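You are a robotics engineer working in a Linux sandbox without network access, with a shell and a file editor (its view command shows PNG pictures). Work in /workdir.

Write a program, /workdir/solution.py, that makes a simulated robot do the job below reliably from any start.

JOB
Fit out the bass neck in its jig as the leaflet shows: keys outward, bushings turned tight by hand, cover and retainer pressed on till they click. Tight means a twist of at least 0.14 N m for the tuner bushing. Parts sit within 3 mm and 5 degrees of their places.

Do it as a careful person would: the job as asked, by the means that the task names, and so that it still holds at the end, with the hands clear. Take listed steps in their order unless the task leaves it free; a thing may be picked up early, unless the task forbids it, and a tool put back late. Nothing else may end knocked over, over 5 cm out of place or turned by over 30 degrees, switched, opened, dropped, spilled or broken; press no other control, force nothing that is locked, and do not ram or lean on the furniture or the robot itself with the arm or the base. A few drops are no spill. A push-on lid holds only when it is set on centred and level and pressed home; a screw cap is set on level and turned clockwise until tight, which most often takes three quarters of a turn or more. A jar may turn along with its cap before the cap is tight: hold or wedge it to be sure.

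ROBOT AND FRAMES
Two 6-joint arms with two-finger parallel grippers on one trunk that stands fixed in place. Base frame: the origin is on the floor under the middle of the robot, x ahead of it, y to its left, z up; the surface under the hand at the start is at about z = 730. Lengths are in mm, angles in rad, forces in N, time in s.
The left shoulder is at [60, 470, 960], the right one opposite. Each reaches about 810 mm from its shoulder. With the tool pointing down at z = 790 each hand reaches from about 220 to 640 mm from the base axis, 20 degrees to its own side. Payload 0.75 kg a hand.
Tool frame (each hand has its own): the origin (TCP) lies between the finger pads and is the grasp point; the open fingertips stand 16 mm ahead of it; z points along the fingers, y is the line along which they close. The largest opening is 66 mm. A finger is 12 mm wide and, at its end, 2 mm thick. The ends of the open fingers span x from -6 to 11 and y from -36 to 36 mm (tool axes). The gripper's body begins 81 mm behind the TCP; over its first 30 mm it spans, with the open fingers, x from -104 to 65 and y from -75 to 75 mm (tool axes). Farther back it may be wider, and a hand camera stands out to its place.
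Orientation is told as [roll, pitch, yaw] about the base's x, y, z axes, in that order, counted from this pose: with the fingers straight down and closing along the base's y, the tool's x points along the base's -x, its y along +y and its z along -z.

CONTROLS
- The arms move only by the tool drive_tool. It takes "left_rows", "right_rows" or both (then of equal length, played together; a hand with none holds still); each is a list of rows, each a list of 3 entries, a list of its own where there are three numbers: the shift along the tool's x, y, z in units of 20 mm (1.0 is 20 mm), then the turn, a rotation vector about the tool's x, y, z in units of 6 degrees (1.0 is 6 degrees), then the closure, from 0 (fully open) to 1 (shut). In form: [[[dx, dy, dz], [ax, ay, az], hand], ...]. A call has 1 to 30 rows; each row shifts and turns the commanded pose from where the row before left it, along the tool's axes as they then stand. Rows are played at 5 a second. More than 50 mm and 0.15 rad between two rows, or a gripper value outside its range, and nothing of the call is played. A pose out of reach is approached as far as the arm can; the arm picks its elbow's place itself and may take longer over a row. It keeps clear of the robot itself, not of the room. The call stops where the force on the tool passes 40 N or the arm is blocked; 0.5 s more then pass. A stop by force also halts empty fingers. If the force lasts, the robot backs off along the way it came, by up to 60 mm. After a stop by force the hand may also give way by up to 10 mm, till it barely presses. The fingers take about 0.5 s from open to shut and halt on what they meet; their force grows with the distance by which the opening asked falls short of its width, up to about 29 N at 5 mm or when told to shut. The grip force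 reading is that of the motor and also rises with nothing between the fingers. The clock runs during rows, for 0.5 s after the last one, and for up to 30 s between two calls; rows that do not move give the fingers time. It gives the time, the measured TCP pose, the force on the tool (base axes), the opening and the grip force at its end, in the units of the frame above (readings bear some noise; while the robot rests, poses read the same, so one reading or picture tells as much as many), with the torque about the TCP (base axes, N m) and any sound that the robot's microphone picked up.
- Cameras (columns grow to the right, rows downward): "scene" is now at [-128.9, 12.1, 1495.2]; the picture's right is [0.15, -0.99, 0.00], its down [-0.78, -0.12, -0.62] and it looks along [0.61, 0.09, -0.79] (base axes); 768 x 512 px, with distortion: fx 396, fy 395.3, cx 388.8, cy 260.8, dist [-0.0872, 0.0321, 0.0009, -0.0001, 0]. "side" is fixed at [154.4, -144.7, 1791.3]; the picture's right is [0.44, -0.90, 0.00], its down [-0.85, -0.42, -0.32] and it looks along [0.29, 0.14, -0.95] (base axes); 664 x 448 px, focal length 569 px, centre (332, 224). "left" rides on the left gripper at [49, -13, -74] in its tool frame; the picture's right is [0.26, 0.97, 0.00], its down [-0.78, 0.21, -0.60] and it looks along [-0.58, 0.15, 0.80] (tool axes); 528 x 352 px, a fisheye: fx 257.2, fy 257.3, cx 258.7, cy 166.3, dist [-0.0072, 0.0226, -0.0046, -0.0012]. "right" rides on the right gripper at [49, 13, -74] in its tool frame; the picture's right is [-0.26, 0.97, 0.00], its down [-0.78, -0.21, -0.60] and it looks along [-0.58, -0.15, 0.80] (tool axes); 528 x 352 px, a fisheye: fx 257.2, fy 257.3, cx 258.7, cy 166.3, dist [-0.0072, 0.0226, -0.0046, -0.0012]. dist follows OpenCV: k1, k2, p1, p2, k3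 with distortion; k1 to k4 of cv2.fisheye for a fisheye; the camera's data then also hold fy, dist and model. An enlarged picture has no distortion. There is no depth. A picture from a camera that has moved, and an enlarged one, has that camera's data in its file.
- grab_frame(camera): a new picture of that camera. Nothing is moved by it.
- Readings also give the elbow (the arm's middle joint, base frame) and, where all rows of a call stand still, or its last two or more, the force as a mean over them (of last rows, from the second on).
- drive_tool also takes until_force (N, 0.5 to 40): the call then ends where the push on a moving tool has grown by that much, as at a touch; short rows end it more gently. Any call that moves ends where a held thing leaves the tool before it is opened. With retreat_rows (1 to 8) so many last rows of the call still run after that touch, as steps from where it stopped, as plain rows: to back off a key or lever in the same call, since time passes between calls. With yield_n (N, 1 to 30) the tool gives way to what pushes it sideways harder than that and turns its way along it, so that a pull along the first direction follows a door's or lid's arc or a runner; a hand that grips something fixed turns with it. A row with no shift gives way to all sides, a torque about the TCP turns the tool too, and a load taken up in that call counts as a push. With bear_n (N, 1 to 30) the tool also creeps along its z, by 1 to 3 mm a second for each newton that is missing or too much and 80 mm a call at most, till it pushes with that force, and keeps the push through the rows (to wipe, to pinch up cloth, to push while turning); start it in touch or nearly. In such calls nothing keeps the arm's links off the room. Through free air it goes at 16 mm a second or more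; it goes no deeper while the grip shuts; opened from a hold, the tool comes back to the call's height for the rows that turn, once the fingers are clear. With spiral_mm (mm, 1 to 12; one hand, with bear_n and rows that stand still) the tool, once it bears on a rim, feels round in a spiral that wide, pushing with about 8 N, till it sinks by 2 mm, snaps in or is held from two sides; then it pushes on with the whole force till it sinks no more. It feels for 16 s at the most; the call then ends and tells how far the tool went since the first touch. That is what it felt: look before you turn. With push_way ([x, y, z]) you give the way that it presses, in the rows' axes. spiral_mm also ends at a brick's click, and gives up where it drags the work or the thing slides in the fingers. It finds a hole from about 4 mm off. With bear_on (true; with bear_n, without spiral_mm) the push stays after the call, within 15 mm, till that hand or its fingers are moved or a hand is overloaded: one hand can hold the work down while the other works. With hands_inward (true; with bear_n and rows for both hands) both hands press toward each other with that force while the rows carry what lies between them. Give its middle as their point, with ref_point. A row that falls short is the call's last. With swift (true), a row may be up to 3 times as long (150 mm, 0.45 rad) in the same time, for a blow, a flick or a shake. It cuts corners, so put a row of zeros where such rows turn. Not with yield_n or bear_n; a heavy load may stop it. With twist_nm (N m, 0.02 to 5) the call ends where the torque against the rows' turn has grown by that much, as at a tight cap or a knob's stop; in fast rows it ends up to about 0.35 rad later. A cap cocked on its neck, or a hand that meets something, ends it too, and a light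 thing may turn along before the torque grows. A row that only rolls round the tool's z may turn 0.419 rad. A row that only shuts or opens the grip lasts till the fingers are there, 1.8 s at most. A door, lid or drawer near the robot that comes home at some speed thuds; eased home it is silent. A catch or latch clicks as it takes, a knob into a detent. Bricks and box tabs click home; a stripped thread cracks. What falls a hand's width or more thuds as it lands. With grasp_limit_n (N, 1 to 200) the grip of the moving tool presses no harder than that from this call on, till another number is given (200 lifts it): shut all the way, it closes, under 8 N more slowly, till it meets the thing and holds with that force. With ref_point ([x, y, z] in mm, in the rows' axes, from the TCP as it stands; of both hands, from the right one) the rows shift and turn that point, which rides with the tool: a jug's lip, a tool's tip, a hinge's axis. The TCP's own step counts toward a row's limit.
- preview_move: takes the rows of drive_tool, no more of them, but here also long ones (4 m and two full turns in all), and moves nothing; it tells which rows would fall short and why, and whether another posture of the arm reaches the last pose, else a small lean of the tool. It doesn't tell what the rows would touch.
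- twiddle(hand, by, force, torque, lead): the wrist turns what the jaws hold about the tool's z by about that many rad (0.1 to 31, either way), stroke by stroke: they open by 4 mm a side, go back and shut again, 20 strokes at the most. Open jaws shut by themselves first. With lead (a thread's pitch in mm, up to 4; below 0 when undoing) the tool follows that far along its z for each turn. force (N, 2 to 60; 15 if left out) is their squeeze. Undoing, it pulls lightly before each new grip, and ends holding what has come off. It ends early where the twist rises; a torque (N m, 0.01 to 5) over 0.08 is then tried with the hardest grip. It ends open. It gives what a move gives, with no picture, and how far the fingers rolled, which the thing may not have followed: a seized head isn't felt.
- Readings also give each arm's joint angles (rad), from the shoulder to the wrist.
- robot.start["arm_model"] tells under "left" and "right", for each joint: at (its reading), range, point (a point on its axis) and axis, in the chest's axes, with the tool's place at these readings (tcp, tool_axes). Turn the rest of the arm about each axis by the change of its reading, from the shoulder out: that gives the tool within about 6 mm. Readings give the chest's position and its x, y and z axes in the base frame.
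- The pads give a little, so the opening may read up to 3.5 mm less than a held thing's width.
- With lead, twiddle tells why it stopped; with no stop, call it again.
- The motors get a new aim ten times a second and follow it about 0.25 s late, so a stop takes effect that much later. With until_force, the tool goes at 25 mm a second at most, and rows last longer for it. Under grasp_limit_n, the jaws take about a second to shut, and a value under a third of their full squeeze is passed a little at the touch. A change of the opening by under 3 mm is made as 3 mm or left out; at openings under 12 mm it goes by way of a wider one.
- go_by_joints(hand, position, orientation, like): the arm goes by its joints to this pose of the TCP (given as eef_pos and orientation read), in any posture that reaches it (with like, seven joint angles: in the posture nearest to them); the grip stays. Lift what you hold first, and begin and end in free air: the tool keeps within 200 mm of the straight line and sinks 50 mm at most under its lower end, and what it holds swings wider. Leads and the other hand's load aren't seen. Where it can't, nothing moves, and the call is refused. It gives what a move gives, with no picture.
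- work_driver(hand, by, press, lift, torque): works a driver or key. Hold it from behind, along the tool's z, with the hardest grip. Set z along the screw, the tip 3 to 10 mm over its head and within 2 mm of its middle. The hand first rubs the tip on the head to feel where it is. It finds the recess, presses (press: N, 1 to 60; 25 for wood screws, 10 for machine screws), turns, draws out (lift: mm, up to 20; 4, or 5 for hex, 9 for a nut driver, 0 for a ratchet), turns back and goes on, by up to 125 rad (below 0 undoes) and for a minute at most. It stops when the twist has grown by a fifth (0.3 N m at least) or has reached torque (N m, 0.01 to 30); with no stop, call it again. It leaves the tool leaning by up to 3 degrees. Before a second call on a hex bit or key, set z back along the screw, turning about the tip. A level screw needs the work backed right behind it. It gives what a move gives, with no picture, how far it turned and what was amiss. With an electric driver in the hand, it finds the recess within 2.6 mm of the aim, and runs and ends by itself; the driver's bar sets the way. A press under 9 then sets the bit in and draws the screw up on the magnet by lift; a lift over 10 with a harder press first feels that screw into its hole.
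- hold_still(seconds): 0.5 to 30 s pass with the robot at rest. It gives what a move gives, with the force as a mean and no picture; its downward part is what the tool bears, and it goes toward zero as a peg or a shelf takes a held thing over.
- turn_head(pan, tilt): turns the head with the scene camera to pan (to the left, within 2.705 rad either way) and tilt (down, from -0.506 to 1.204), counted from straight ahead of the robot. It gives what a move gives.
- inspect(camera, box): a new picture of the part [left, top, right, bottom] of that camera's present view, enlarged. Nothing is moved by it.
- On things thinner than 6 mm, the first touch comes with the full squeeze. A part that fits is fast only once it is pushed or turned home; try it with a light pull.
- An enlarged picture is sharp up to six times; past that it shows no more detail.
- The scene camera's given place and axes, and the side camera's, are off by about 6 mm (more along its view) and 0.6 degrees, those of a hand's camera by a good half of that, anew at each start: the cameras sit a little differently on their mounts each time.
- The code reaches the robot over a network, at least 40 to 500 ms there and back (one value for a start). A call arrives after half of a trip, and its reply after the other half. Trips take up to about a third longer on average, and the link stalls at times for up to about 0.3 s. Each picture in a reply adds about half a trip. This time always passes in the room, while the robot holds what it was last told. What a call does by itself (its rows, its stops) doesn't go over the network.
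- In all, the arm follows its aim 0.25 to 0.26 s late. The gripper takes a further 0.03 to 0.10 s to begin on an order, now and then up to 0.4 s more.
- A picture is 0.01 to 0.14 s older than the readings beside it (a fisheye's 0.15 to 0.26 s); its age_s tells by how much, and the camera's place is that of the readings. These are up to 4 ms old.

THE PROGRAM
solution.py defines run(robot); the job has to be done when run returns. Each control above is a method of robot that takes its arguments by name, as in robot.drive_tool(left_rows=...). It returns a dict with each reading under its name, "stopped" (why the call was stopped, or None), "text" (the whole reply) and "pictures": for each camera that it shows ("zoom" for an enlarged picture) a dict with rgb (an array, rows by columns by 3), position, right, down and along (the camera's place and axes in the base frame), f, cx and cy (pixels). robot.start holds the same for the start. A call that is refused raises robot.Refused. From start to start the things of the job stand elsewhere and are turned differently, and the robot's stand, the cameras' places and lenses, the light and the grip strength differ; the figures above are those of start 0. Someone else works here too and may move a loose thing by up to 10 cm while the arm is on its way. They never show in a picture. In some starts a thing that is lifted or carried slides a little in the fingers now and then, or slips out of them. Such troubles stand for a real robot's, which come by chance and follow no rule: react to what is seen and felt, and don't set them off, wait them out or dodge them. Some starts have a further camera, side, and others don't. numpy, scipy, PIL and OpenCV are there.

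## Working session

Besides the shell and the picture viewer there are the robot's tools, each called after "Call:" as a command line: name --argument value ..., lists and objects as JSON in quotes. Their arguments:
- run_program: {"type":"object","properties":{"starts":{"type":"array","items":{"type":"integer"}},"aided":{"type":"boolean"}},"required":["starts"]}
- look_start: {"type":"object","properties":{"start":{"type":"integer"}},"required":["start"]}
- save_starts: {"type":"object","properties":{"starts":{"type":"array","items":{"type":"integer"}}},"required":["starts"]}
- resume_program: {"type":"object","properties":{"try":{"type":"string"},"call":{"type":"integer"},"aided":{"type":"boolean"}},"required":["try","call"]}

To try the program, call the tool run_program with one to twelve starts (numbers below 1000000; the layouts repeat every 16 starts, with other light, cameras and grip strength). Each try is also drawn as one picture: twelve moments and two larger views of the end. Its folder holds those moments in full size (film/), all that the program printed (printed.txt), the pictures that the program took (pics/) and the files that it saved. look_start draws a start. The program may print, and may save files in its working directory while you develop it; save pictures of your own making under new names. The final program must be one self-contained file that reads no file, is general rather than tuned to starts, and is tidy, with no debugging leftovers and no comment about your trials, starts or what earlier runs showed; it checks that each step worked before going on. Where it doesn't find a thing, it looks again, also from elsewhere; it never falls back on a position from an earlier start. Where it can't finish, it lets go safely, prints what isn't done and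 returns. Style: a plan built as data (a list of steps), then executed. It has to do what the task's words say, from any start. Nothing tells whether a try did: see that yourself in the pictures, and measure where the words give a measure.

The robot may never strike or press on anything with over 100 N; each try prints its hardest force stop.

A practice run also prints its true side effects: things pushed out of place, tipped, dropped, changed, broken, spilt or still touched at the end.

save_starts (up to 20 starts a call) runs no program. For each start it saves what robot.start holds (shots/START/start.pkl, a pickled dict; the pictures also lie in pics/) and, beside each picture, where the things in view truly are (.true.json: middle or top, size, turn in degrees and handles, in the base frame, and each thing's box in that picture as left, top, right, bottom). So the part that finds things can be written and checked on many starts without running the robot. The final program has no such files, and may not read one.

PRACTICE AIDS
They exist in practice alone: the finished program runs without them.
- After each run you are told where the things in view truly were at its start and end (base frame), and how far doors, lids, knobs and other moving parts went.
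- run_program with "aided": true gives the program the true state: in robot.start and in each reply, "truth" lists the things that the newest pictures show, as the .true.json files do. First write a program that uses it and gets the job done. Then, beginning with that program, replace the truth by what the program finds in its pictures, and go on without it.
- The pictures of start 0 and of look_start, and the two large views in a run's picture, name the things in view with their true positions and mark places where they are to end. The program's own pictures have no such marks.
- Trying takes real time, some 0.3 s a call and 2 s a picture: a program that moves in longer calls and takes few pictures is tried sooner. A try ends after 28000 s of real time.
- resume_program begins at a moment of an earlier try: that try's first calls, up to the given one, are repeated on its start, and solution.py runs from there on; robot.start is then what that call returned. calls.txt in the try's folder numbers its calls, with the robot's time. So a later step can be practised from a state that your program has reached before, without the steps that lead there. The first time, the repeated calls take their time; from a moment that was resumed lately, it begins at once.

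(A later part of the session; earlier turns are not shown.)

```bash
cd /workdir; cat src/m_job.py src/l_spanner.py
```

```text
# -------------------------------------------------------------------- the job

POCKETS = [at(JIG_X + x, y, POCKET_Z, 0 if x > 0 else np.pi) for x, y in HOLES]
NECK_HOME, HEADSTOCK = at(JIG_X, 0, NECK_Z), np.array([0, -255.0, 0])
ASSEMBLY = joined([(SHAPES["neck"], NECK_HOME)] + [(SHAPES["tuner"], T) for T in POCKETS])
SIDINGS = [(x, y, 0) for y in range(-365, -466, -20) for x in range(10, 231, 22)] + [(228, -120, 0), (228, -70, 0)]
# How far a fitted part may be seen to stand and to lean from its goal (mm, degrees).
SLACK = {"tuner": (1.5, 3.5), "washer": (2.8, 15), "nut": (2.0, 4.5), "cover": (2.5, 8), "retainer": (2.5, 10)}


def sits(part, goal, ease=1.0):
    (shift, tilt), miss = ease * np.array(SLACK[part.kind]), gap(goal, part.T)[:3]
    return (length(miss * (1, 1, 1 if miss[2] > 0 else 0.3)) < shift and angle_between(goal[:3, 2], part.T[:3, 2]) < tilt * DEG
            and abs(wrap(yaw_of(part.T) - yaw_of(goal), 2 * np.pi / KINDS[part.kind].folds)) < 8 * DEG)


def covered(points):
    """Whether any of these points lies under or close beside the neck and its tuners once they are in the jig."""
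    return min(ASSEMBLY.clearance(ring(points[:, :2], z), 20.0).min() for z in (21.0, 35.0)) < 8


class Fitter(Hands):
    """The steps of the leaflet. Each raises Trouble unless it is seen to have worked."""

    def __init__(self, robot):
        super().__init__(robot)
        self.threaded, self.clicks_due = None, {}

    def recover(self, lost):
        """Let go with both hands, and look anew for a part that is lost or was held."""
        for arm in self.arms.values():
            lost = arm.held or lost
            if not arm.parked:
                with contextlib.suppress(Trouble, self.robot.Refused):
                    self.let_go(arm)
        self.allow_drift(1.2)
        if lost:
            self.threaded = None
            with contextlib.suppress(Trouble, self.robot.Refused):
                self.refind(lost)

    def accept(self, arm, part, goal, ease=1.0):
        """Count a part as fitted only if it is seen at its goal."""
        part.fitted = False
        self.see(arm, part, spread(3, 3, 8, 8))
        if not sits(part, goal, ease):
            raise Trouble(f"the {part.kind} does not sit right")
        part.fitted = True

    def in_place(self, kind, goals):
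        """Whether the next part of a kind sits at one of these goals already; it then counts as fitted."""
        part = self.find(kind)
        part.fitted = any(sits(part, goal) for goal in goals)
        return part.fitted

    def vacant(self, kind, goals):
        taken = [part.T[:2, 3] for part in self.parts(kind, True)]
        return [T for T in goals if all(length(T[:2, 3] - place) > 20 for place in taken)]

    def clear_jig(self):
        """Move aside the parts that the keys or the neck would cover."""
        for _ in range(8):
            part = next((thing for thing in self.things if thing.kind in LOOSE and thing.kind != "tuner" and not thing.fitted
                         and covered(apply(thing.T, thing.shape.corners))), None)
            if part is None:
                return
            if not part.sure:
                self.examine(part.kind, part.centre * (1, 1, 0))
                continue
            spots = [T for T in self.roomy(SIDINGS, part) if not covered(ring(circle(30, *T[:2, 3]), 0))]
            arm, _, goal = self.bring(part.kind, [T @ rest for T in spots[:4] for rest in KINDS[part.kind].rests([Z])[:12]])
            self.set_down(arm, goal)
        raise Trouble("the jig is not clear")

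    def fit_tuner(self):
        goals = self.vacant("tuner", POCKETS)
        if self.in_place("tuner", goals):
            return
        arm, part, goal = self.bring("tuner", goals)
        self.seat(arm, goal, PLATE_Z - POCKET_Z, (2.3, 2.0))
        arm.follow(arm.line(self.holding_at(arm, goal), 2), pushing(3))
        self.release(arm, goal, spread(0.5, 1.5, 3, 1.5))
        self.accept(arm, part, goal)

    def recheck(self, *kinds):
        """Look again at the fitted parts of these kinds; one that has left its place counts as loose again."""
        for part in [part for kind in kinds for part in self.parts(kind, True)]:
            self.accept(self.face(part.centre, 80), part, part.T, 1.4)

    def neck_is_home(self, arms=None):
        """Whether the neck is seen to lie in the jig at both of its ends."""
        def worst():
            return max(length(apply(self.neck.T, end) - apply(NECK_HOME, end)) / most
                       for end, most in ((HEADSTOCK, 1.6), (290 * Y, 3.0)))

        if worst() < 3:
            for swing in (-70, 70, 0):
                self.visit(apply(NECK_HOME, HEADSTOCK + HEAD_Z * Z), 70, swing, 0, arms=arms, size=300)
        return worst() < 1

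    def fit_neck(self):
        self.find("neck")
        if not self.neck_is_home():
            if self.neck.T[0, 3] < JIG_X - 60:
                self.recheck("tuner")
            if not self.neck_is_home([self.lay_neck()]):
                raise Trouble("the neck does not sit right")
        self.neck.fitted = True

    def lay_neck(self):
        """One hand holds the neck where it balances; the other, which is returned, watches the holes meet the posts."""
        arm, neck, goal = self.bring("neck", [NECK_HOME])
        head, rim = apply(goal, HEADSTOCK), POCKET_Z + POST_TOP - NECK_Z
        watcher, T = self.vantage(head + 50 * Z, 70, 0, -15, [other for other in self.arms.values() if other is not arm], 45)
        watcher.closure, watcher.parked = 0.0, False
        self.cross(watcher, T)
        self.bearings(watcher, head, 300, neck)

        def watch():
            self.check_hold(arm, apply(neck.T, HEADSTOCK + HEAD_Z * Z), watcher, 300)
            return apply(neck.T, HEADSTOCK) - head

        arm.move(self.holding_at(arm, pose(goal[:3, :3], neck.T[:3, 3] * (1, 1, 0)), NECK_Z + rim + 19), 8)
        self.check_hold(arm, size=340)
        arm.follow(arm.paced([arm.q, *arm.line(self.holding_at(arm, goal, rim + 19), 30)], 12))
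        watch()
        for attempt in range(6):
            arm.settle(self.holding_at(arm, goal, rim + 11), 1.2, 3, apply(self.belief[neck], HEADSTOCK))
            if length(watch()[:2]) < 2.0:
                arm.move(self.holding_at(arm, goal, rim - 12), 5)
                height = watch()[2]
                if height < rim - 2.5:
                    break
                arm.move(shifted(arm.tool, 22 * Z), 6)
        else:
            raise Trouble("the neck does not go over the posts")
        for attempt in range(8):
            if height > 5 and attempt < 3:
                arm.follow(arm.line(self.holding_at(arm, goal, 1), 4), pushing(2 * attempt))
            else:
                arm.stir(self.holding_at(arm, goal), 1.2 + 0.3 * attempt, pushing(4))
            height = watch()[2]
            if height < 1.2:
                break
        self.release(arm, goal, about(head, goal, (0.7, 0.7, 2, 0.3, 0.5, 0.1)))
        self.bearings(arm, neck.centre, 340)
        return watcher

    def posts(self, kind, height, turns):
        """The poses at this height on the posts that have no part of this kind yet."""
        return self.vacant(kind, [at(*tuner.T[:2, 3], height, turn) for tuner in self.parts("tuner", True) for turn in turns])

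    def slide_on(self, arm, goal, height):
        """Put the held part over its post and down to so high above the goal, as far as the fingers allow."""
        part = arm.held
        self.seat(arm, goal, POCKET_Z + POST_TOP - goal[2, 3], (3.0, 2.7), 2.5)
        height = max(height, self.free_rise(arm, goal))
        for attempt in range(5):
            arm.move(self.holding_at(arm, goal, max(height, part.T[2, 3] - goal[2, 3] - 12) - 0.7), 3)
            above = part.T[2, 3] - goal[2, 3]
            if above < height + 2 + 0.5 * attempt:
                return
            if arm.force[2] > 3:
                arm.stir(self.holding_at(arm, goal, above - 2), 1.5, pushing(1))
        raise Trouble(f"the {part.kind} sticks on its post")

    def fit_washer(self):
        goals = self.posts("washer", FACE_Z, [0])
        if self.in_place("washer", goals):
            return
        arm, part, goal = self.bring("washer", goals)
        self.slide_on(arm, goal, 0.0)
        self.release(arm, goal, spread(1.0, 0.5, 1, 1))
        self.accept(arm, part, goal)

    def height_of(self, arm, part, goal):
        """How far a bushing is seen to stand above its goal."""
        part.put(pose(rz(yaw_of(part.T)), goal[:3, 3] + 5 * Z), spread(0.4, 4, 1, 15))
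        self.see(arm, part)
        return part.T[2, 3] - goal[2, 3]

    def fit_bushing(self):
        """Put a bushing on a post, unless one is loose there already, and turn it tight."""
        if self.threaded is None:
            arm, part, goal = self.bring("bushing", self.posts("bushing", FACE_Z + WASHER_Z - TUBE_Z, TURNS[:4]))
            self.slide_on(arm, goal, TUBE_Z + 0.5)
            self.release(arm, shifted(goal, 7.5 * Z), spread(0.4, 3, 1, 10))
            self.threaded = arm, part, goal
        arm, part, goal = self.threaded
        spanner = Spanner(self, arm, goal)
        for attempt in itertools.count():
            height = self.height_of(arm, part, goal)
            if height < 6.5:
                break
            if attempt == 8:
                raise Trouble("a bushing does not pass its washer")
            spanner.jiggle(yaw_of(part.T))
        spanner.tighten(yaw_of(part.T), height)
        if self.height_of(arm, part, goal) > 1.8:
            raise Trouble("a bushing is not down on its washer")
        part.fitted, self.threaded = True, None

    def insert(self, kind, goals, rim, sinks):
        """Put a part into its hole in the neck, whose rim it meets so high above its goal."""
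        arm, part, goal = self.bring(kind, goals)
        self.seat(arm, goal, rim, sinks)
        arm.follow(arm.line(self.holding_at(arm, goal, self.free_rise(arm, goal)), 2), pushing(3))
        self.release(arm, goal, spread(0.4, 1.5, 2, 1))
        return arm, part, goal

    def fit_nut(self):
        goals = [self.neck.T @ at(0, NUT_Y, SLOT_Z, turn) for turn in (0, np.pi)]
        if not self.in_place("nut", goals):
            self.accept(*self.insert("nut", goals, BOARD_Z - SLOT_Z, (3.5, 1.5)))

    def click_in(self, kind, home, rim, sinks):
        clicks, goal = self.clicks_due.setdefault(kind, self.clicks + 1), self.neck.T @ home
        if self.clicks >= clicks and self.in_place(kind, [goal]):
            return
        arm, part, goal = self.insert(kind, [goal], rim, sinks)
        self.see(arm, part, spread(3, 3, 8, 8))
        if length(gap(goal, part.T)[:3] * (1, 1, 0.4)) > 2:
            raise Trouble(f"the {kind} is not in its hole")
        arm = self.press(part, clicks)
        if self.clicks < clicks:
            raise Trouble(f"the {kind} does not click")
        part.put(goal, spread(0.4, 1, 1, 1))
        self.accept(arm, part, goal)

    def fit_cover(self):
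        self.click_in("cover", at(0, COVER_Y, HEAD_Z - TAB_Z), TAB_Z, (3.0, 0.5))

    def fit_retainer(self):
        self.click_in("retainer", at(*RETAINER_XY, HEAD_Z - PIN_Z), PIN_Z, (3.0, 1.5))

    def check_all(self):
        self.recheck("nut", "cover", "retainer")
# ------------------------------------------------------------------- bushings

HEX_WIDTH, SIXTH = 18.9, np.pi / 3
HEX_TIPS, CLEAR_WIDTH = FACE_Z + WASHER_Z + 1.9, 34.0
# Readings of the twist, which hold about 0.05 N m of the wrist's own friction.
SNUG, FIRM, TIGHT = 0.13, 0.19, 0.245


class Spanner:
    """A hand that works on the bushing on one post, swinging about the post's axis between two headings."""

    def __init__(self, cell, arm, goal):
        self.cell, self.arm, self.post = cell, arm, goal[:2, 3]
        self.snug, self.flats = False, OPENING
        yaws, options = np.arange(-180, 360, 10) * DEG, []
        for self.tilt in np.array([0, *range(10, 46, 5)]) * DEG:
            tools = np.array([self.tool(yaw) for yaw in yaws])
            costs = arm.strain(tools) + (self.tilt / (40 * DEG)) ** 2
            for k in np.flatnonzero(np.isfinite(costs[:36])):
                if cell.room(shifted(tools[k], 25 * Z), CLEAR_WIDTH, cap=4.0) < 3:
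                    costs[k::36] = np.inf
            for steps, extra in ((18, 0), (12, 0.15), (6, 0.7)) if self.tilt == 0 else ((12, 0.45), (6, 0.7)):
                means = np.lib.stride_tricks.sliding_window_view(costs, steps + 1).mean(1)
                options.append((means.min() + extra, self.tilt, *yaws[means.argmin() + np.array([0, steps])]))
        cost, self.tilt, self.end, self.start = min(options)
        if cost == np.inf:
            raise Trouble("a post is out of reach")

    def tool(self, yaw, height=HEX_TIPS, behind=None):
        """The fingers' lowest corners are at this height, and so far behind the post.
        Upright, the hand turns by its wrist alone."""
        if behind is None:
            behind = 5.2 * (1 - (self.tilt / (42 * DEG)) ** 2) if self.tilt else 8.9
        return tool_at(np.r_[self.post, height] - behind * rz(yaw) @ X, yaw, self.tilt) @ at(-8.9, 0, -TIP[2])

    def come_over(self, T, width):
        self.arm.closure = 1 - width / OPENING
        self.cell.travel(self.arm, shifted(T, 28 * Z))

    def jiggle(self, yaw):
        """Push the washer under a loose bushing to and fro, so that the bushing's tube can drop through it."""
        arm = self.arm
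        arm.phase += 2.4
        middle = (self.start + self.end) / 2 + 0.4 * (self.start - self.end) * np.sin(arm.phase)
        T = self.tool(middle + wrap(yaw - middle, SIXTH), FACE_Z, 2.7 if self.tilt else 5.2)
        self.come_over(T, CLEAR_WIDTH)
        arm.settle(shifted(T, 5 * Z), 1.0, 3)
        arm.follow(arm.line(shifted(T, -0.5 * Z), 3), pushing(2))
        arm.grip(24.5)
        ahead = np.cross(T[:3, 1], Z)
        stops = [4.5 * (-1) ** k * T[:3, 1] + np.sin(arm.phase + k) * ahead for k in range(7)] + [np.zeros(3)]
        arm.follow([arm.joints(shifted(T, stop)) for stop in np.repeat(stops, 3, 0)], pushing(2))
        arm.grip(CLEAR_WIDTH)
        arm.move(shifted(T, 32 * Z), 9)

    def twist(self):
        """The torque that the wrist feels against a clockwise turn."""
        return -self.arm.moment @ tool_reading(self.arm.reply, self.arm.hand)[:3, 2]

    def get_round(self, T, slack):
        """See to it that the open fingers stand at T beside the bushing, at most so much lower."""
        for _ in range(12):
            miss = gap(T, self.arm.tool)
            if length(miss[:2]) < 2.5 and -slack < miss[2] < 1.8:
                return
            self.arm.settle(T, 0.0, 1)
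        raise Trouble("the fingers do not get round a bushing")

    def heading(self):
        """Where the hand is in its swing."""
        return self.end + wrap(yaw_of(self.arm.tool @ pose(DOWN)) - self.end - 1.5) + 1.5

    def swing(self, yaw, **options):
        """Grip the bushing where the hand stands and turn it to a heading, bearing down to keep the tuner in its pocket."""
        arm, T, angle = self.arm, self.arm.tool, yaw - self.heading()
        T = at(*-self.post, 0) @ shifted(T, T[:3, 1] * (T[:2, 1] @ (self.post - T[:2, 3])))
        turns = np.linspace(0, angle, int(abs(angle) / 0.14) + 2)[1:]
        return arm.follow([arm.joints(at(*self.post, 0, turn) @ T) for turn in turns], pushing(3.5), 0, **options)

    def tight(self, twists):
        """Whether the twist has stayed high, or is firm enough for the hexagon to prise the fingers apart."""
        prised = self.arm.width > self.flats + 0.55
        return len(twists) > 2 and np.mean(twists[-3:]) > TIGHT or len(twists) > 1 and prised and np.mean(twists[-2:]) > FIRM

    def stroke(self, yaw):
        """Turn from a heading toward the end of the swing, in small steps while the bushing resists.
        Gives the heading reached and whether the bushing is tight."""
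        arm, trim, twists = self.arm, self.arm.trim.copy(), []
        while yaw > self.end + DEG:
            if self.snug:
                yaw = max(yaw - 4 * DEG, self.end)
                self.swing(yaw)
                twists.append(self.twist())
                self.snug = len(twists) < 7 or max(twists[-4:]) > SNUG
            else:
                self.snug, twists = self.swing(self.end, twist_nm=SNUG), []
                yaw = min(self.heading(), yaw) if self.snug else self.end
            arm.trim = trim.copy()
            if arm.width < HEX_WIDTH - 4:
                break
            self.flats = min(self.flats, arm.width)
            if self.tight(twists):
                return yaw, True
        return yaw, False

    def tighten(self, yaw, height):
        """Run the bushing down from this height, stroke by stroke, till it is tight."""
        arm, turns = self.arm, 0.0
        yaw = self.start - (self.start - yaw) % SIXTH
        self.come_over(self.tool(yaw), CLEAR_WIDTH)
        for _ in range(60):
            rise = 0.6 * np.clip(height - turns - 1.3, 0, 3)
            self.get_round(self.tool(yaw, HEX_TIPS + rise), 1.2 + rise)
            reached, tight = self.stroke(yaw)
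            if tight:
                arm.grip(CLEAR_WIDTH)
                return arm.move(shifted(arm.tool, 30 * Z), 9)
            turns += (yaw - reached) / (2 * np.pi) * (abs(arm.width + 1 - HEX_WIDTH) < 1.2)
            if turns > 7:
                break
            rise, trim = 0.6 * np.clip(height - turns - 1.3, 0, 3), arm.trim.copy()
            back = [arm.joints(self.tool(heading, HEX_TIPS + rise))
                    for heading in np.linspace(reached, self.start, int((self.start - reached) / 0.14) + 2)[1:]]
            arm.follow(back, width=CLEAR_WIDTH)
            arm.trim, yaw = trim + 0.4 * np.clip(back[-1] - arm.q, -0.008, 0.008), self.start
        raise Trouble("a bushing does not get tight")
```

```bash
cd /workdir; cat src/i_plan.py src/g_arm.py
```

```text
# ------------------------------------------------------------------ regrasping

TIP = np.array([3.7, 0.0, 16.0])
TURNS = np.arange(24) * 15 * DEG
# The cost of a grip that is better avoided by moving the part first.
POOR = 3.0


def across(turns):
    return [np.array([np.cos(a), np.sin(a), 0.0]) for a in turns]


class Pinch:
    """Two faces to hold a part by: their middle, the line across them, and how far the tips pass.
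    With corner, it is the tips' lowest corner that passes; steep limits the tool's slant."""

    def __init__(self, point, axis, width, depth, cost=0.0, corner=False, steep=False):
        self.point, self.axis, self.width = np.array(point, float), axis, width
        self.depth, self.cost, self.corner, self.steep = depth, cost, corner, steep

    def turned(self, S):
        return Pinch(apply(S, self.point), apply(S, self.axis), self.width, self.depth, self.cost)

    def tools(self):
        """The tool poses, in the part's frame, that make this pinch."""
        first = unit(np.cross(self.axis, np.cross(self.axis, Z if abs(self.axis[2]) < 0.9 else X)))
        for angle in np.arange(72) * 5 * DEG:
            z = rot(angle * self.axis) @ first
            R = np.c_[np.cross(self.axis, z), self.axis, z]
            if self.corner:
                down = R.T @ Z * np.sign(z[2])
                contact = TIP + np.clip(down[0] / 0.2, -1, 1) * (3.6 * X + down * down[0]) - self.depth * down
            else:
                contact = TIP - self.depth * Z
            if not self.steep or abs(z[2]) > 0.85:
                yield pose(R, self.point - R @ contact)


def resting(shape, up):
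    """The pose of a shape that rests on the plane z = 0 with this direction of its own upward."""
    up = unit(np.array(up, float))
    R = rot(unit(np.cross(up, Z) + 1e-9 * X) * angle_between(up, Z))
    return pose(R, -(R @ shape.middle) * (1, 1, 0) - Z * (shape.corners @ up).min())


class Kind:
    """How parts of one kind lie and can be held. Stands are the upward directions with which they can be set down,
    leans those from which they fall on to a stand, and lies those in which they may be found.
    They look the same after 1/folds of a turn, and may be let fall by drop. A squeeze of more than touch
    may shoot them out of the fingers unless they sit well in them."""

    def __init__(self, name, count, stands, lies, pinches, leans=(), folds=1, drop=0.0, touch=200):
        self.shape, self.count, self.stands, self.lies, self.leans = SHAPES[name], count, stands, lies, leans
        self.pinches, self.folds, self.drop, self.touch = pinches, folds, drop, touch

    def rests(self, ups):
        """The poses, turned all round, in which a part rests at the origin with these directions upward."""
        return [at(0, 0, 0, turn) @ resting(self.shape, up) for up in ups
                for turn in (TURNS[:len(TURNS) // self.folds] if abs(up[2]) == 1 else TURNS)]

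    def grips(self):
        """All tool poses round the part at which only the pads touch it, with their pinches."""
        grips = [(G, pinch) for pinch in self.pinches for G in pinch.tools()
                 if all(room_between(shape, G @ place, self.shape, np.eye(4), 1.0) > 0
                        for shape, place in hand_at(pinch.width + 1.5 + 30 * abs(pinch.axis[2])))]
        turns = [at(0, 0, 0, 2 * np.pi * k / self.folds) for k in range(self.folds)]
        return (np.array([S @ G for S in turns for G, _ in grips]),
                [pinch.turned(S) for S in turns for _, pinch in grips])


KINDS = {
    "neck": Kind("neck", 1, [], [Z], [Pinch((0, NECK_BALANCE, 17), side * ry(roll * DEG) @ X, 50.8, 8, abs(roll) / 5)
                                      for side in (1, -1) for roll in (0, 4, 8, -4, -8)]),
    "tuner": Kind("tuner", 5, [Z], [Z, (0.11, 0.92, -0.37), (-0.21, -0.95, -0.22), (-0.2, -0.98, 0), (0.14, 0.99, 0),
                                    (0.99, 0, -0.11), (-0.61, 0, -0.79)],
                  [Pinch((0, 0, height), axis, 9.2, depth, cost) for axis in across(TURNS)
                   for height, depth, cost in ((33, 8, 0), (29, 4, 1.2), (48, 4, 2))],
                  leans=[(0, 0.37, 0.93), (0, -0.37, 0.93), (0.37, 0, 0.93)]),
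    "washer": Kind("washer", 5, [Z], [Z], [Pinch((0, 0, 1), Y, 21.5, 3.5, 0, True), Pinch((0, 0, 1), Y, 21.5, 0.8, 1, True)],
                   folds=24, drop=3.5, touch=6),
    "bushing": Kind("bushing", 5, [Z, Y, X], [Z, -Z, Y, (0, 0.95, 0.32)],
                    [Pinch((0, 0, 13.6), Y, 18.9, 2.0, 0, True), Pinch((0, 0, 13.6), X, 21.5, 3.5, 1.0),
                     Pinch((0, 0, 2), X, 11.8, 8.0, 1.5)], folds=6),
    "nut": Kind("nut", 1, [Z, Y], [Z, -Z, Y],
                [Pinch((0, 0, 7), Y, 5, 1.5, 0, True), Pinch((12, 0, 7), Y, 5, 1.5, 1.0, True),
                 Pinch((-12, 0, 7), Y, 5, 1.5, 1.0, True), Pinch((0, 0, 5.5), X, 45.3, 2, 0.3, True),
                 Pinch((0, 1, 4.5), X, 45.3, 0, 1.5), Pinch((0, -1, 4.5), X, 45.3, 0, 1.5),
                 Pinch((0, 3.5, 5.5), X, 45.3, 2, 0.8, steep=True), Pinch((0, -3.5, 5.5), X, 45.3, 2, 0.8, steep=True)],
                leans=[(0, 0.26, 0.97), (0, 0.87, -0.5)], folds=2, drop=1.0, touch=10),
    "cover": Kind("cover", 1, [Z, (0.95, 0, 0.3), (-0.95, 0, 0.3)],
                  [Z, -Z, (0.83, 0.13, 0.54), (-0.83, 0.13, 0.54), (0.65, 0, 0.76), (-0.65, 0, 0.76), (0.99, 0.16, 0), (-0.99, 0.16, 0)],
                  [Pinch((0, 0, 8.4), side * axis, width, depth, cost, True) for side in (1, -1)
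                   for axis, width, depth, cost in ((Y, 30.8, 2.7, 0), (Y, 30.8, 1.4, 0.9), (X, 18.3, 4.5, POOR))],
                  drop=2.5, touch=10),
    "retainer": Kind("retainer", 1, [Z, X], [Z, -Z, X, (0.88, 0, 0.47)], [Pinch((0, 0, 14.3), Y, 16, 3.0, 0, True)],
                     folds=24, drop=1.0, touch=10),
}
PALM_CORNERS = np.vstack([np.c_[corners, np.ones(8)] for _, _, corners in SHAPES["palm"].solids])


def tip_corners(width):
    return np.array([[x, y, TIP[2]] for x in (-1.5, 8.9) for y in (-width / 2, width / 2)])


class Carry:
    """One hand takes a part by a grip and sets it down at a pose, which may be its final one."""

    def __init__(self, arm, grip, pinch, goal, final, poor):
        self.arm, self.grip, self.pinch, self.goal, self.final, self.poor = arm, grip, pinch, goal, final, poor


class Planner:
    """Finds the cheapest chain of carries that brings a part to one of its goals."""

    def __init__(self, cell, part):
        self.cell, self.part, self.kind = cell, part, KINDS[part.kind]
        self.grips, self.pinches = self.kind.grips
        self.arms = list(cell.arms.values())
        self.extra = np.array([pinch.cost for pinch in self.pinches])
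        self.tips = np.array([apply(G, tip_corners(pinch.width)) for G, pinch in zip(self.grips, self.pinches)])

    def heights(self, points, floor):
        """How far points are above a level floor, or with none given, from whatever stands there."""
        if floor is not None:
            return points[..., 2] - floor
        return self.cell.clearance(points.reshape(-1, 3), self.part, 0.0).reshape(points.shape[:2])

    def costs(self, T, floor=None):
        """For each hand and grip, how awkward it is to take the part at T, and to leave it there."""
        slant = np.arccos(np.clip(-self.grips[:, :3, 2] @ T[2, :3], -1, 1))
        low = (T[2] @ self.grips @ PALM_CORNERS.T).min(1)
        upright = np.flatnonzero((slant < 62 * DEG) & (low > (TABLE_Z if floor is None else -1)))
        costs = np.full((2, 2, len(self.grips)), np.inf, np.float32)
        if len(upright):
            tools, tips = T @ self.grips[upright], apply(T, self.tips[upright])
            awkward = 1 + (slant / (40 * DEG)) ** 2 + np.clip(1 - low / 10, 0, 1) + self.extra
            plain = [awkward[upright] + arm.strain(tools) for arm in self.arms]
            for table, rise in zip(costs, (0.0, self.kind.drop)):
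                table[:, upright] = np.where(self.heights(tips + rise * Z, floor).min(1) > -0.3, plain, np.inf)
        return costs.reshape(2, -1)

    def crowding(self, T, index, leaving):
        """The cost of what stands near a grip that takes or leaves the part at T."""
        index %= len(self.grips)
        tool, width, drop = T @ self.grips[index], self.pinches[index].width, self.kind.drop * leaving
        if min(self.cell.room(shifted(tool, drop * Z), opening, self.part, cap=1.0) for opening in (width, width + 4)) < -0.4:
            return np.inf
        room = self.cell.room(shifted(tool, 8 * Z), width + 10, self.part, cap=7.0)
        cost = np.inf if room < 0.5 else (1 - room / 7) ** 2 * 2
        if leaving or cost == np.inf:
            return cost
        cramped = self.cell.room(shifted(tool, 1.5 * Z), width + 8, self.part, cap=1.0) < 0
        return cost + POOR * cramped + 0.6 * (LEEWAY - self.cell.leeway(tool, width, self.part)[0])

    def spots(self):
        """Places where the part may be set down on its way, each with the height of the floor round it."""
        places = [(x, y, z) for x, z in ((JIG_X, POCKET_Z), (66, 0), (0, 0)) for y in range(-300, 101, 40) if z == 0 or y > -140]
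        pegs = [T for T in WASHER_PEGS if self.part.kind == "washer"
                and all(length(other.centre - T[:3, 3]) > 20 for other in self.cell.parts("washer") if other is not self.part)]
        return [(T, T[2, 3]) for T in self.cell.roomy(places, self.part)] + [(T, 0.0) for T in pegs]

    def plan(self, goals):
        """The first carry of the best chain, if there is one. Ever more ways to set the part down are tried as needed."""
        part, kind, count = self.part, self.kind, len(self.grips)
        places = [part.T, *goals]
        table = [self.costs(T) for T in places]
        for tool in self.cell.grips_tried:
            apart = np.linalg.norm((part.T @ self.grips - tool) * (20, 20, 20, 1), axis=(1, 2))
            table[0][0] += 2.5 * np.tile(apart < 16, 2)
        for costs in table[1:]:
            costs[1] += 10 * np.tile(self.extra >= POOR, 2)
        cost, chain = self.search(places, np.array(table), len(goals), 1, 1)
        for ups, bearable in ((kind.stands, 7), (kind.leans if part.T[2, 2] < 0.9 else [], 7), (kind.lies[1:], 40)):
            if cost > bearable and ups:
                for (spot, floor), rest in itertools.product(self.spots(), kind.rests(ups)):
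                    places.append(spot @ rest)
                    table.append(self.costs(places[-1], floor))
                longer = self.search(places, np.array(table), len(goals), 2, 5)
                cost, chain = longer if longer[0] + (ups is kind.stands) < cost else (cost, chain)
        if chain is None:
            return None
        (_, taken), (place, left) = chain[:2]
        grip, pinch = self.grips[taken % count], self.pinches[taken % count]
        return Carry(self.arms[taken // count], grip, pinch, places[place] @ self.grips[left % count] @ inv(grip),
                     place <= len(goals), pinch.cost + self.crowding(part.T, taken, False) >= POOR)

    def search(self, places, table, goals, fewest, most):
        """The cost and the (place, grip) pairs of the cheapest of the shortest chains of carries.
        What stands around is checked as needed."""
        take, leave = table.transpose(1, 0, 2)
        alike, checked = np.arange(take.shape[1]).reshape(2, self.kind.folds, -1), set()
        for _ in range(400):
            to_go = [np.where((np.arange(len(places)) - 1) % len(places) < goals, 0, np.inf)]
            held = []
            while len(held) < fewest or to_go[-1][0] == np.inf:
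                ends = np.flatnonzero(np.isfinite(to_go[-1]))
                if len(held) == most or not len(ends):
                    return np.inf, None
                best = (leave[ends] + to_go[-1][ends, None]).min(0)[alike].min(1, keepdims=True)
                held.append(np.broadcast_to(best, alike.shape).ravel())
                useful = np.flatnonzero(np.isfinite(held[-1]))
                to_go.append((take[:, useful] + held[-1][useful]).min(1, initial=np.inf))
            chain, place = [], 0
            for holding, rest in zip(held[::-1], to_go[-2::-1]):
                grip = np.argmin(take[place] + holding)
                hand, _, k = np.unravel_index(grip, alike.shape)
                same = alike[hand, :, k]
                end, fold = divmod(np.argmin(leave[:, same] + rest[:, None]), len(same))
                chain += [(place, grip), (end, same[fold])]
                place = end
            fresh = {(k % 2, *pair) for k, pair in enumerate(chain)} - checked
            if not fresh:
                return to_go[-1][0], chain
            for leaving, place, grip in fresh:
                (take, leave)[leaving][place, grip] += self.crowding(places[place], grip, leaving)
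            checked |= fresh
        return np.inf, None
# ---------------------------------------------------------------------- arms

STIFFNESS = np.array([205.0, 205.0, 205.0, 150.0, 150.0, 150.0]) * 1000
OPENING, REACH = 66.0, 597.0
LOCAL_DOUBT = spread(0.25, 0.25, 0.08, 0.08)


class Trouble(Exception):
    """A step did not go as planned; lost is a part that is not where it was thought to be."""

    def __init__(self, message, lost=None):
        super().__init__(message)
        self.lost = lost


def droop(hand, q):
    """How far the aim has to lead each joint to hold it, and how much more to move it."""
    T, axes, origins = chain(hand, q)
    weight = np.zeros(6)
    for mass, centre, n in ((0.8, origins[1:3].mean(0), 2), (0.9, origins[2:4].mean(0), 3),
                            (0.9, apply(T, (-8, 0, -115)), 6)):
        weight[:n] += (np.cross(centre - origins[:n], (0, 0, -9.81e-3 * mass)) * axes[:n]).sum(1)
    sag = np.array([0, -3, 0, 0, 0, 0]) - np.array([0, 2.65, 1.5, 6, 6, 0]) * weight
    friction = np.array([2.2, 10 + 1.2 * abs(weight[1]), 4.5, 2.5, 2.5, 2.5])
    return sag / 1000, friction / 1000


class Arm:
    """One arm. Poses are true ones in the kit's frame; aim is the robot's commanded pose."""

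    def __init__(self, robot, hand, belief):
        self.robot, self.hand, self.belief = robot, hand, belief
        self.aim = tool_reading(robot.start, hand)
        self.q = joints_for(hand, self.aim)[0]
        self.trim = np.zeros(6)
        self.load = np.zeros(6)
        self.closure = self.phase = 0.0
        self.held, self.clicks = None, 0
        self.parked = self.synced = False
        self.start_over(np.eye(4))
        self.read(robot.start)

    def read(self, reply):
        before, self.reply = self.q, reply
        self.q = joints_for(self.hand, tool_reading(reply, self.hand))[0]
        self.width = reply[self.hand + "_gripper_width"]
        self.force = np.array(reply.get(self.hand + "_mean force", reply[self.hand + "_ft_force"]))
        self.moment = np.array(reply[self.hand + "_moment"])
        for sound in re.findall(r"snap|click|pop", "".join(re.findall("heard.*", reply.get("text", "")))):
            self.clicks += -1 if sound == "pop" else 1
        kept = np.exp(-length(self.q - before) / 0.8)
        self.trim *= kept
        self.belief.values[self.hand, "local"] *= kept
        self.belief.fade((self.hand, "local"), kept, (1 - kept ** 2) * LOCAL_DOUBT)

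    def start_over(self, base):
        """Take a rough pose of the robot's base; it and the arm's errors are yet to be learnt."""
        hand, A = self.hand, carry(apply(base, shoulder(self.hand)), base[:3, 3])
        self.belief.set((hand, "base"), base, A @ spread(9, 8, 0.15, 0.7) @ A.T)
        self.belief.set((hand, "joints"), np.zeros(6), np.diag([0.018, 0.008, 0.008, 0.055, 0.05, 0.05]) ** 2)
        self.belief.set((hand, "mount"), mount(hand), spread(3.5, 3.5, 0.45, 0.45))
        self.belief.set((hand, "local"), np.zeros(6), LOCAL_DOUBT)
        self.oriented = False

    @property
    def base(self):
        return self.belief[self.hand, "base"]

    def heading(self, point):
        out = point - apply(self.base, shoulder(self.hand))
        return np.arctan2(out[1], out[0])

    def place_of(self, q):
        T = self.base @ chain(self.hand, q + self.belief[self.hand, "joints"])[0]
        return nudged(T, self.belief[self.hand, "local"])

    @property
    def tool(self):
        return self.place_of(self.q)

    def joints(self, T):
        """The joint readings at which the tool is truly at T."""
        q, stretch = joints_for(self.hand, inv(self.base) @ nudged(T, -self.belief[self.hand, "local"]))
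        if stretch > REACH + 8:
            raise Trouble("a place is out of reach")
        return q - self.belief[self.hand, "joints"]

    def strain(self, T):
        """How awkward these tool poses are for the arm: 0 for easy, inf for out of reach."""
        T = inv(self.base) @ T
        q, stretch = joints_for(self.hand, T)
        q, room = q - self.belief[self.hand, "joints"], elbow_room(self.hand, T)
        slack = np.minimum(q - JOINT_LOW, JOINT_HIGH - q).min(-1)
        cost = (np.maximum(0, 0.25 / (1 - (stretch / 606) ** 2) - 0.55) + (np.maximum(0, 0.35 - slack) / 0.35) ** 2
                + (np.maximum(0, 45 - room) / 25) ** 2 + 0.03 * q[..., 5] ** 2
                + (0.05 + (np.maximum(0, 0.6 - q[..., 4]) / 0.2) ** 2) * q[..., 3] ** 2)
        return np.where((stretch < REACH - 2) & (slack > 0) & (room > 15), cost, np.inf)

    def slopes(self, point):
        """How the tool's twist about a point depends on the entries of the belief."""
        base, hand = self.base, self.hand
        by_joints = jacobian(hand, self.q + self.belief[hand, "joints"], apply(inv(base), point))
        return {(hand, "base"): carry(base[:3, 3], point), (hand, "joints"): both(base[:3, :3]) @ by_joints,
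                (hand, "local"): carry(self.tool[:3, 3], point)}

    def lead(self, q, way, wrench=0.0):
        """The aim that takes the joints to q from the given sides, exerting a wrench at the tool."""
        sag, friction = droop(self.hand, q)
        J = both(self.base[:3, :3]) @ jacobian(self.hand, q, chain(self.hand, q)[0][:3, 3])
        return chain(self.hand, q + sag + way * friction + self.trim + J.T @ (self.load + wrench) / STIFFNESS)[0]

    def rows_to(self, aims):
        rows = []
        for aim in aims:
            step = inv(self.aim) @ aim
            shift, turn = step[:3, 3], rotvec(step[:3, :3])
            n = int(max(length(shift) / 49, length(turn) / 0.148)) + 1
            rows += [[(rot(-turn * k / n) @ shift / n / 20).tolist(), (turn / n / (6 * DEG)).tolist(), self.closure]
                     for k in range(n)]
            self.aim = aim
        return rows

    def play(self, aims, **options):
        """Play the rows through these aims; True if a stop that was asked for ended them."""
        rows = self.rows_to(aims)
        for k in range(0, len(rows), 30):
            self.read(self.robot.drive_tool(**{self.hand + "_rows": rows[k:k + 30]}, **options))
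            why = self.reply["stopped"] or next((key for key in self.reply if "out of reach" in key), None)
            if why:
                self.aim, self.synced = tool_reading(self.reply, self.hand), False
                if "asked" not in why:
                    raise Trouble(why)
                self.aim = shifted(chain(self.hand, self.q + droop(self.hand, self.q)[0])[0], -3 * Z)
                return True
        return False

    def follow(self, path, wrench=0.0, width=None, **options):
        """Go through these joint angles, one a row, and ease the joints.
        With a width, the fingers are set to it first, and the wrench ends with the path."""
        ways = np.clip(np.diff([self.q, *path], axis=0) / 0.001, -1, 1)
        aims = [self.lead(q, way, wrench) for q, way in zip(path, ways)]
        if width is not None:
            self.closure, wrench = float(np.clip(1 - width / OPENING, 0, 1)), 0.0
            aims.insert(0, self.aim)
        return self.play(aims + [aims[-1], self.lead(path[-1], 0.0, wrench)], **options)

    def line(self, T, step, start=None):
        """The joint angles along a straight move, with so many millimetres to a row."""
        start = self.tool if start is None else start
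        twist = gap(start, T)
        n = int(max(length(twist[:3]) / step, length(twist[3:]) / min(0.12, step / 150))) + 1
        return [self.joints(nudged(start, k / n * twist)) for k in range(1, n + 1)]

    def raised(self, T, height, pull=0.0):
        """The joint angles for T lifted by a height and drawn in by a pull, or more where the arm is too short."""
        T = shifted(T, height * Z)
        out = apply(T, -HAND * Z) - apply(self.base, shoulder(self.hand))
        pull = max(pull, (length(out) - REACH + 10) * (height > 0))
        q = self.joints(shifted(T, -unit(out) * pull))
        return np.clip(q, JOINT_LOW, JOINT_HIGH) if height > 0 or pull else q

    def paced(self, corners, step):
        """Joint angles, one a row, along a way through these, with a gentle start and end."""
        dense = np.vstack([np.linspace(a, b, 8, endpoint=False) for a, b in zip(corners, corners[1:])] + [corners[-1]])
        poses = [chain(self.hand, q)[0] for q in dense]
        rows = np.cumsum([0] + [max(length(twist[:3]) / step, length(twist[3:]) / min(0.135, step / 200)) + 1e-6
                                for twist in map(gap, poses, poses[1:])])
        counts = np.arange(1, int(rows[-1]) + 4)
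        marks = np.cumsum(np.minimum(2.6, np.minimum(counts, counts[::-1])))
        return np.array([np.interp(marks / marks[-1] * rows[-1], rows, angles) for angles in dense.T]).T

    def move(self, T, step=15.0, **options):
        """Go straight to T, aiming a little past it in height because the joints stop short."""
        past = np.clip((T[2, 3] - self.tool[2, 3]) / 8, -1.0, 1.0)
        self.follow(self.line(shifted(T, past * Z), step), **options)

    def settle(self, T, tolerance=0.7, tries=5, point=(0, 0, 0)):
        """Get a point of the tool to its place at T, by short runs from above that unstick the joints."""
        q = self.joints(T)
        inward = unit((apply(self.base, shoulder(self.hand)) - T[:3, 3]) * (1, 1, 0))
        back = self.joints(shifted(T, 5 * inward + 4 * np.cross(Z, inward) + 8 * Z))
        for n in range(tries + 1):
            miss = apply(T, point) - apply(self.tool, point)
            if n == tries or (length(miss * (1, 1, 0.5)) < tolerance and length(gap(self.tool, T)[3:]) < 0.02):
                return length(miss[:2])
            self.follow([back + (q - back) * share for share in (0, 0.35, 0.7, 1)])
            self.trim += np.clip(q - self.q, -0.01, 0.01) / (n + 1.7)

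    def stir(self, T, radius, wrench):
        """Spiral out from T and back in the level plane while exerting a wrench."""
        self.phase += 2.4
        shares = (0.4, 0.6, 0.8, 1, 1, 1, 0.8, 0.6, 0.4, 0.2, 0)
        self.follow([self.joints(shifted(T, radius * share * rz(self.phase + 1.3 * k) @ X))
                     for k, share in enumerate(shares)], wrench)

    def wiggle(self, T, radius, wrench):
        """Go to and fro across T in the level plane, on ever new lines, while exerting a wrench."""
        self.phase += 0.7
        tips = [radius * rz(self.phase + 2.75 * k) @ X for k in range(7)] + [np.zeros(3)]
        self.follow([self.joints(shifted(T, tip)) for tip in np.repeat(tips, 2, 0)], wrench)

    def grip(self, width, force=200):
        """Open or close the fingers where the arm stands."""
        self.closure = float(np.clip(1 - width / OPENING, 0, 1))
        self.play([self.aim] * (3 if width else 5), grasp_limit_n=force)

    def jump(self, T):
        """Go by the joints to T, which also makes the commanded pose known exactly."""
        aim = self.lead(self.joints(T), 0.0)
        angles = Rotation.from_matrix(aim[:3, :3] @ DOWN).as_euler("xyz")
        self.read(self.robot.go_by_joints(hand=self.hand, position=aim[:3, 3].tolist(), orientation=angles.tolist()))
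        self.aim, self.synced = aim, True
```

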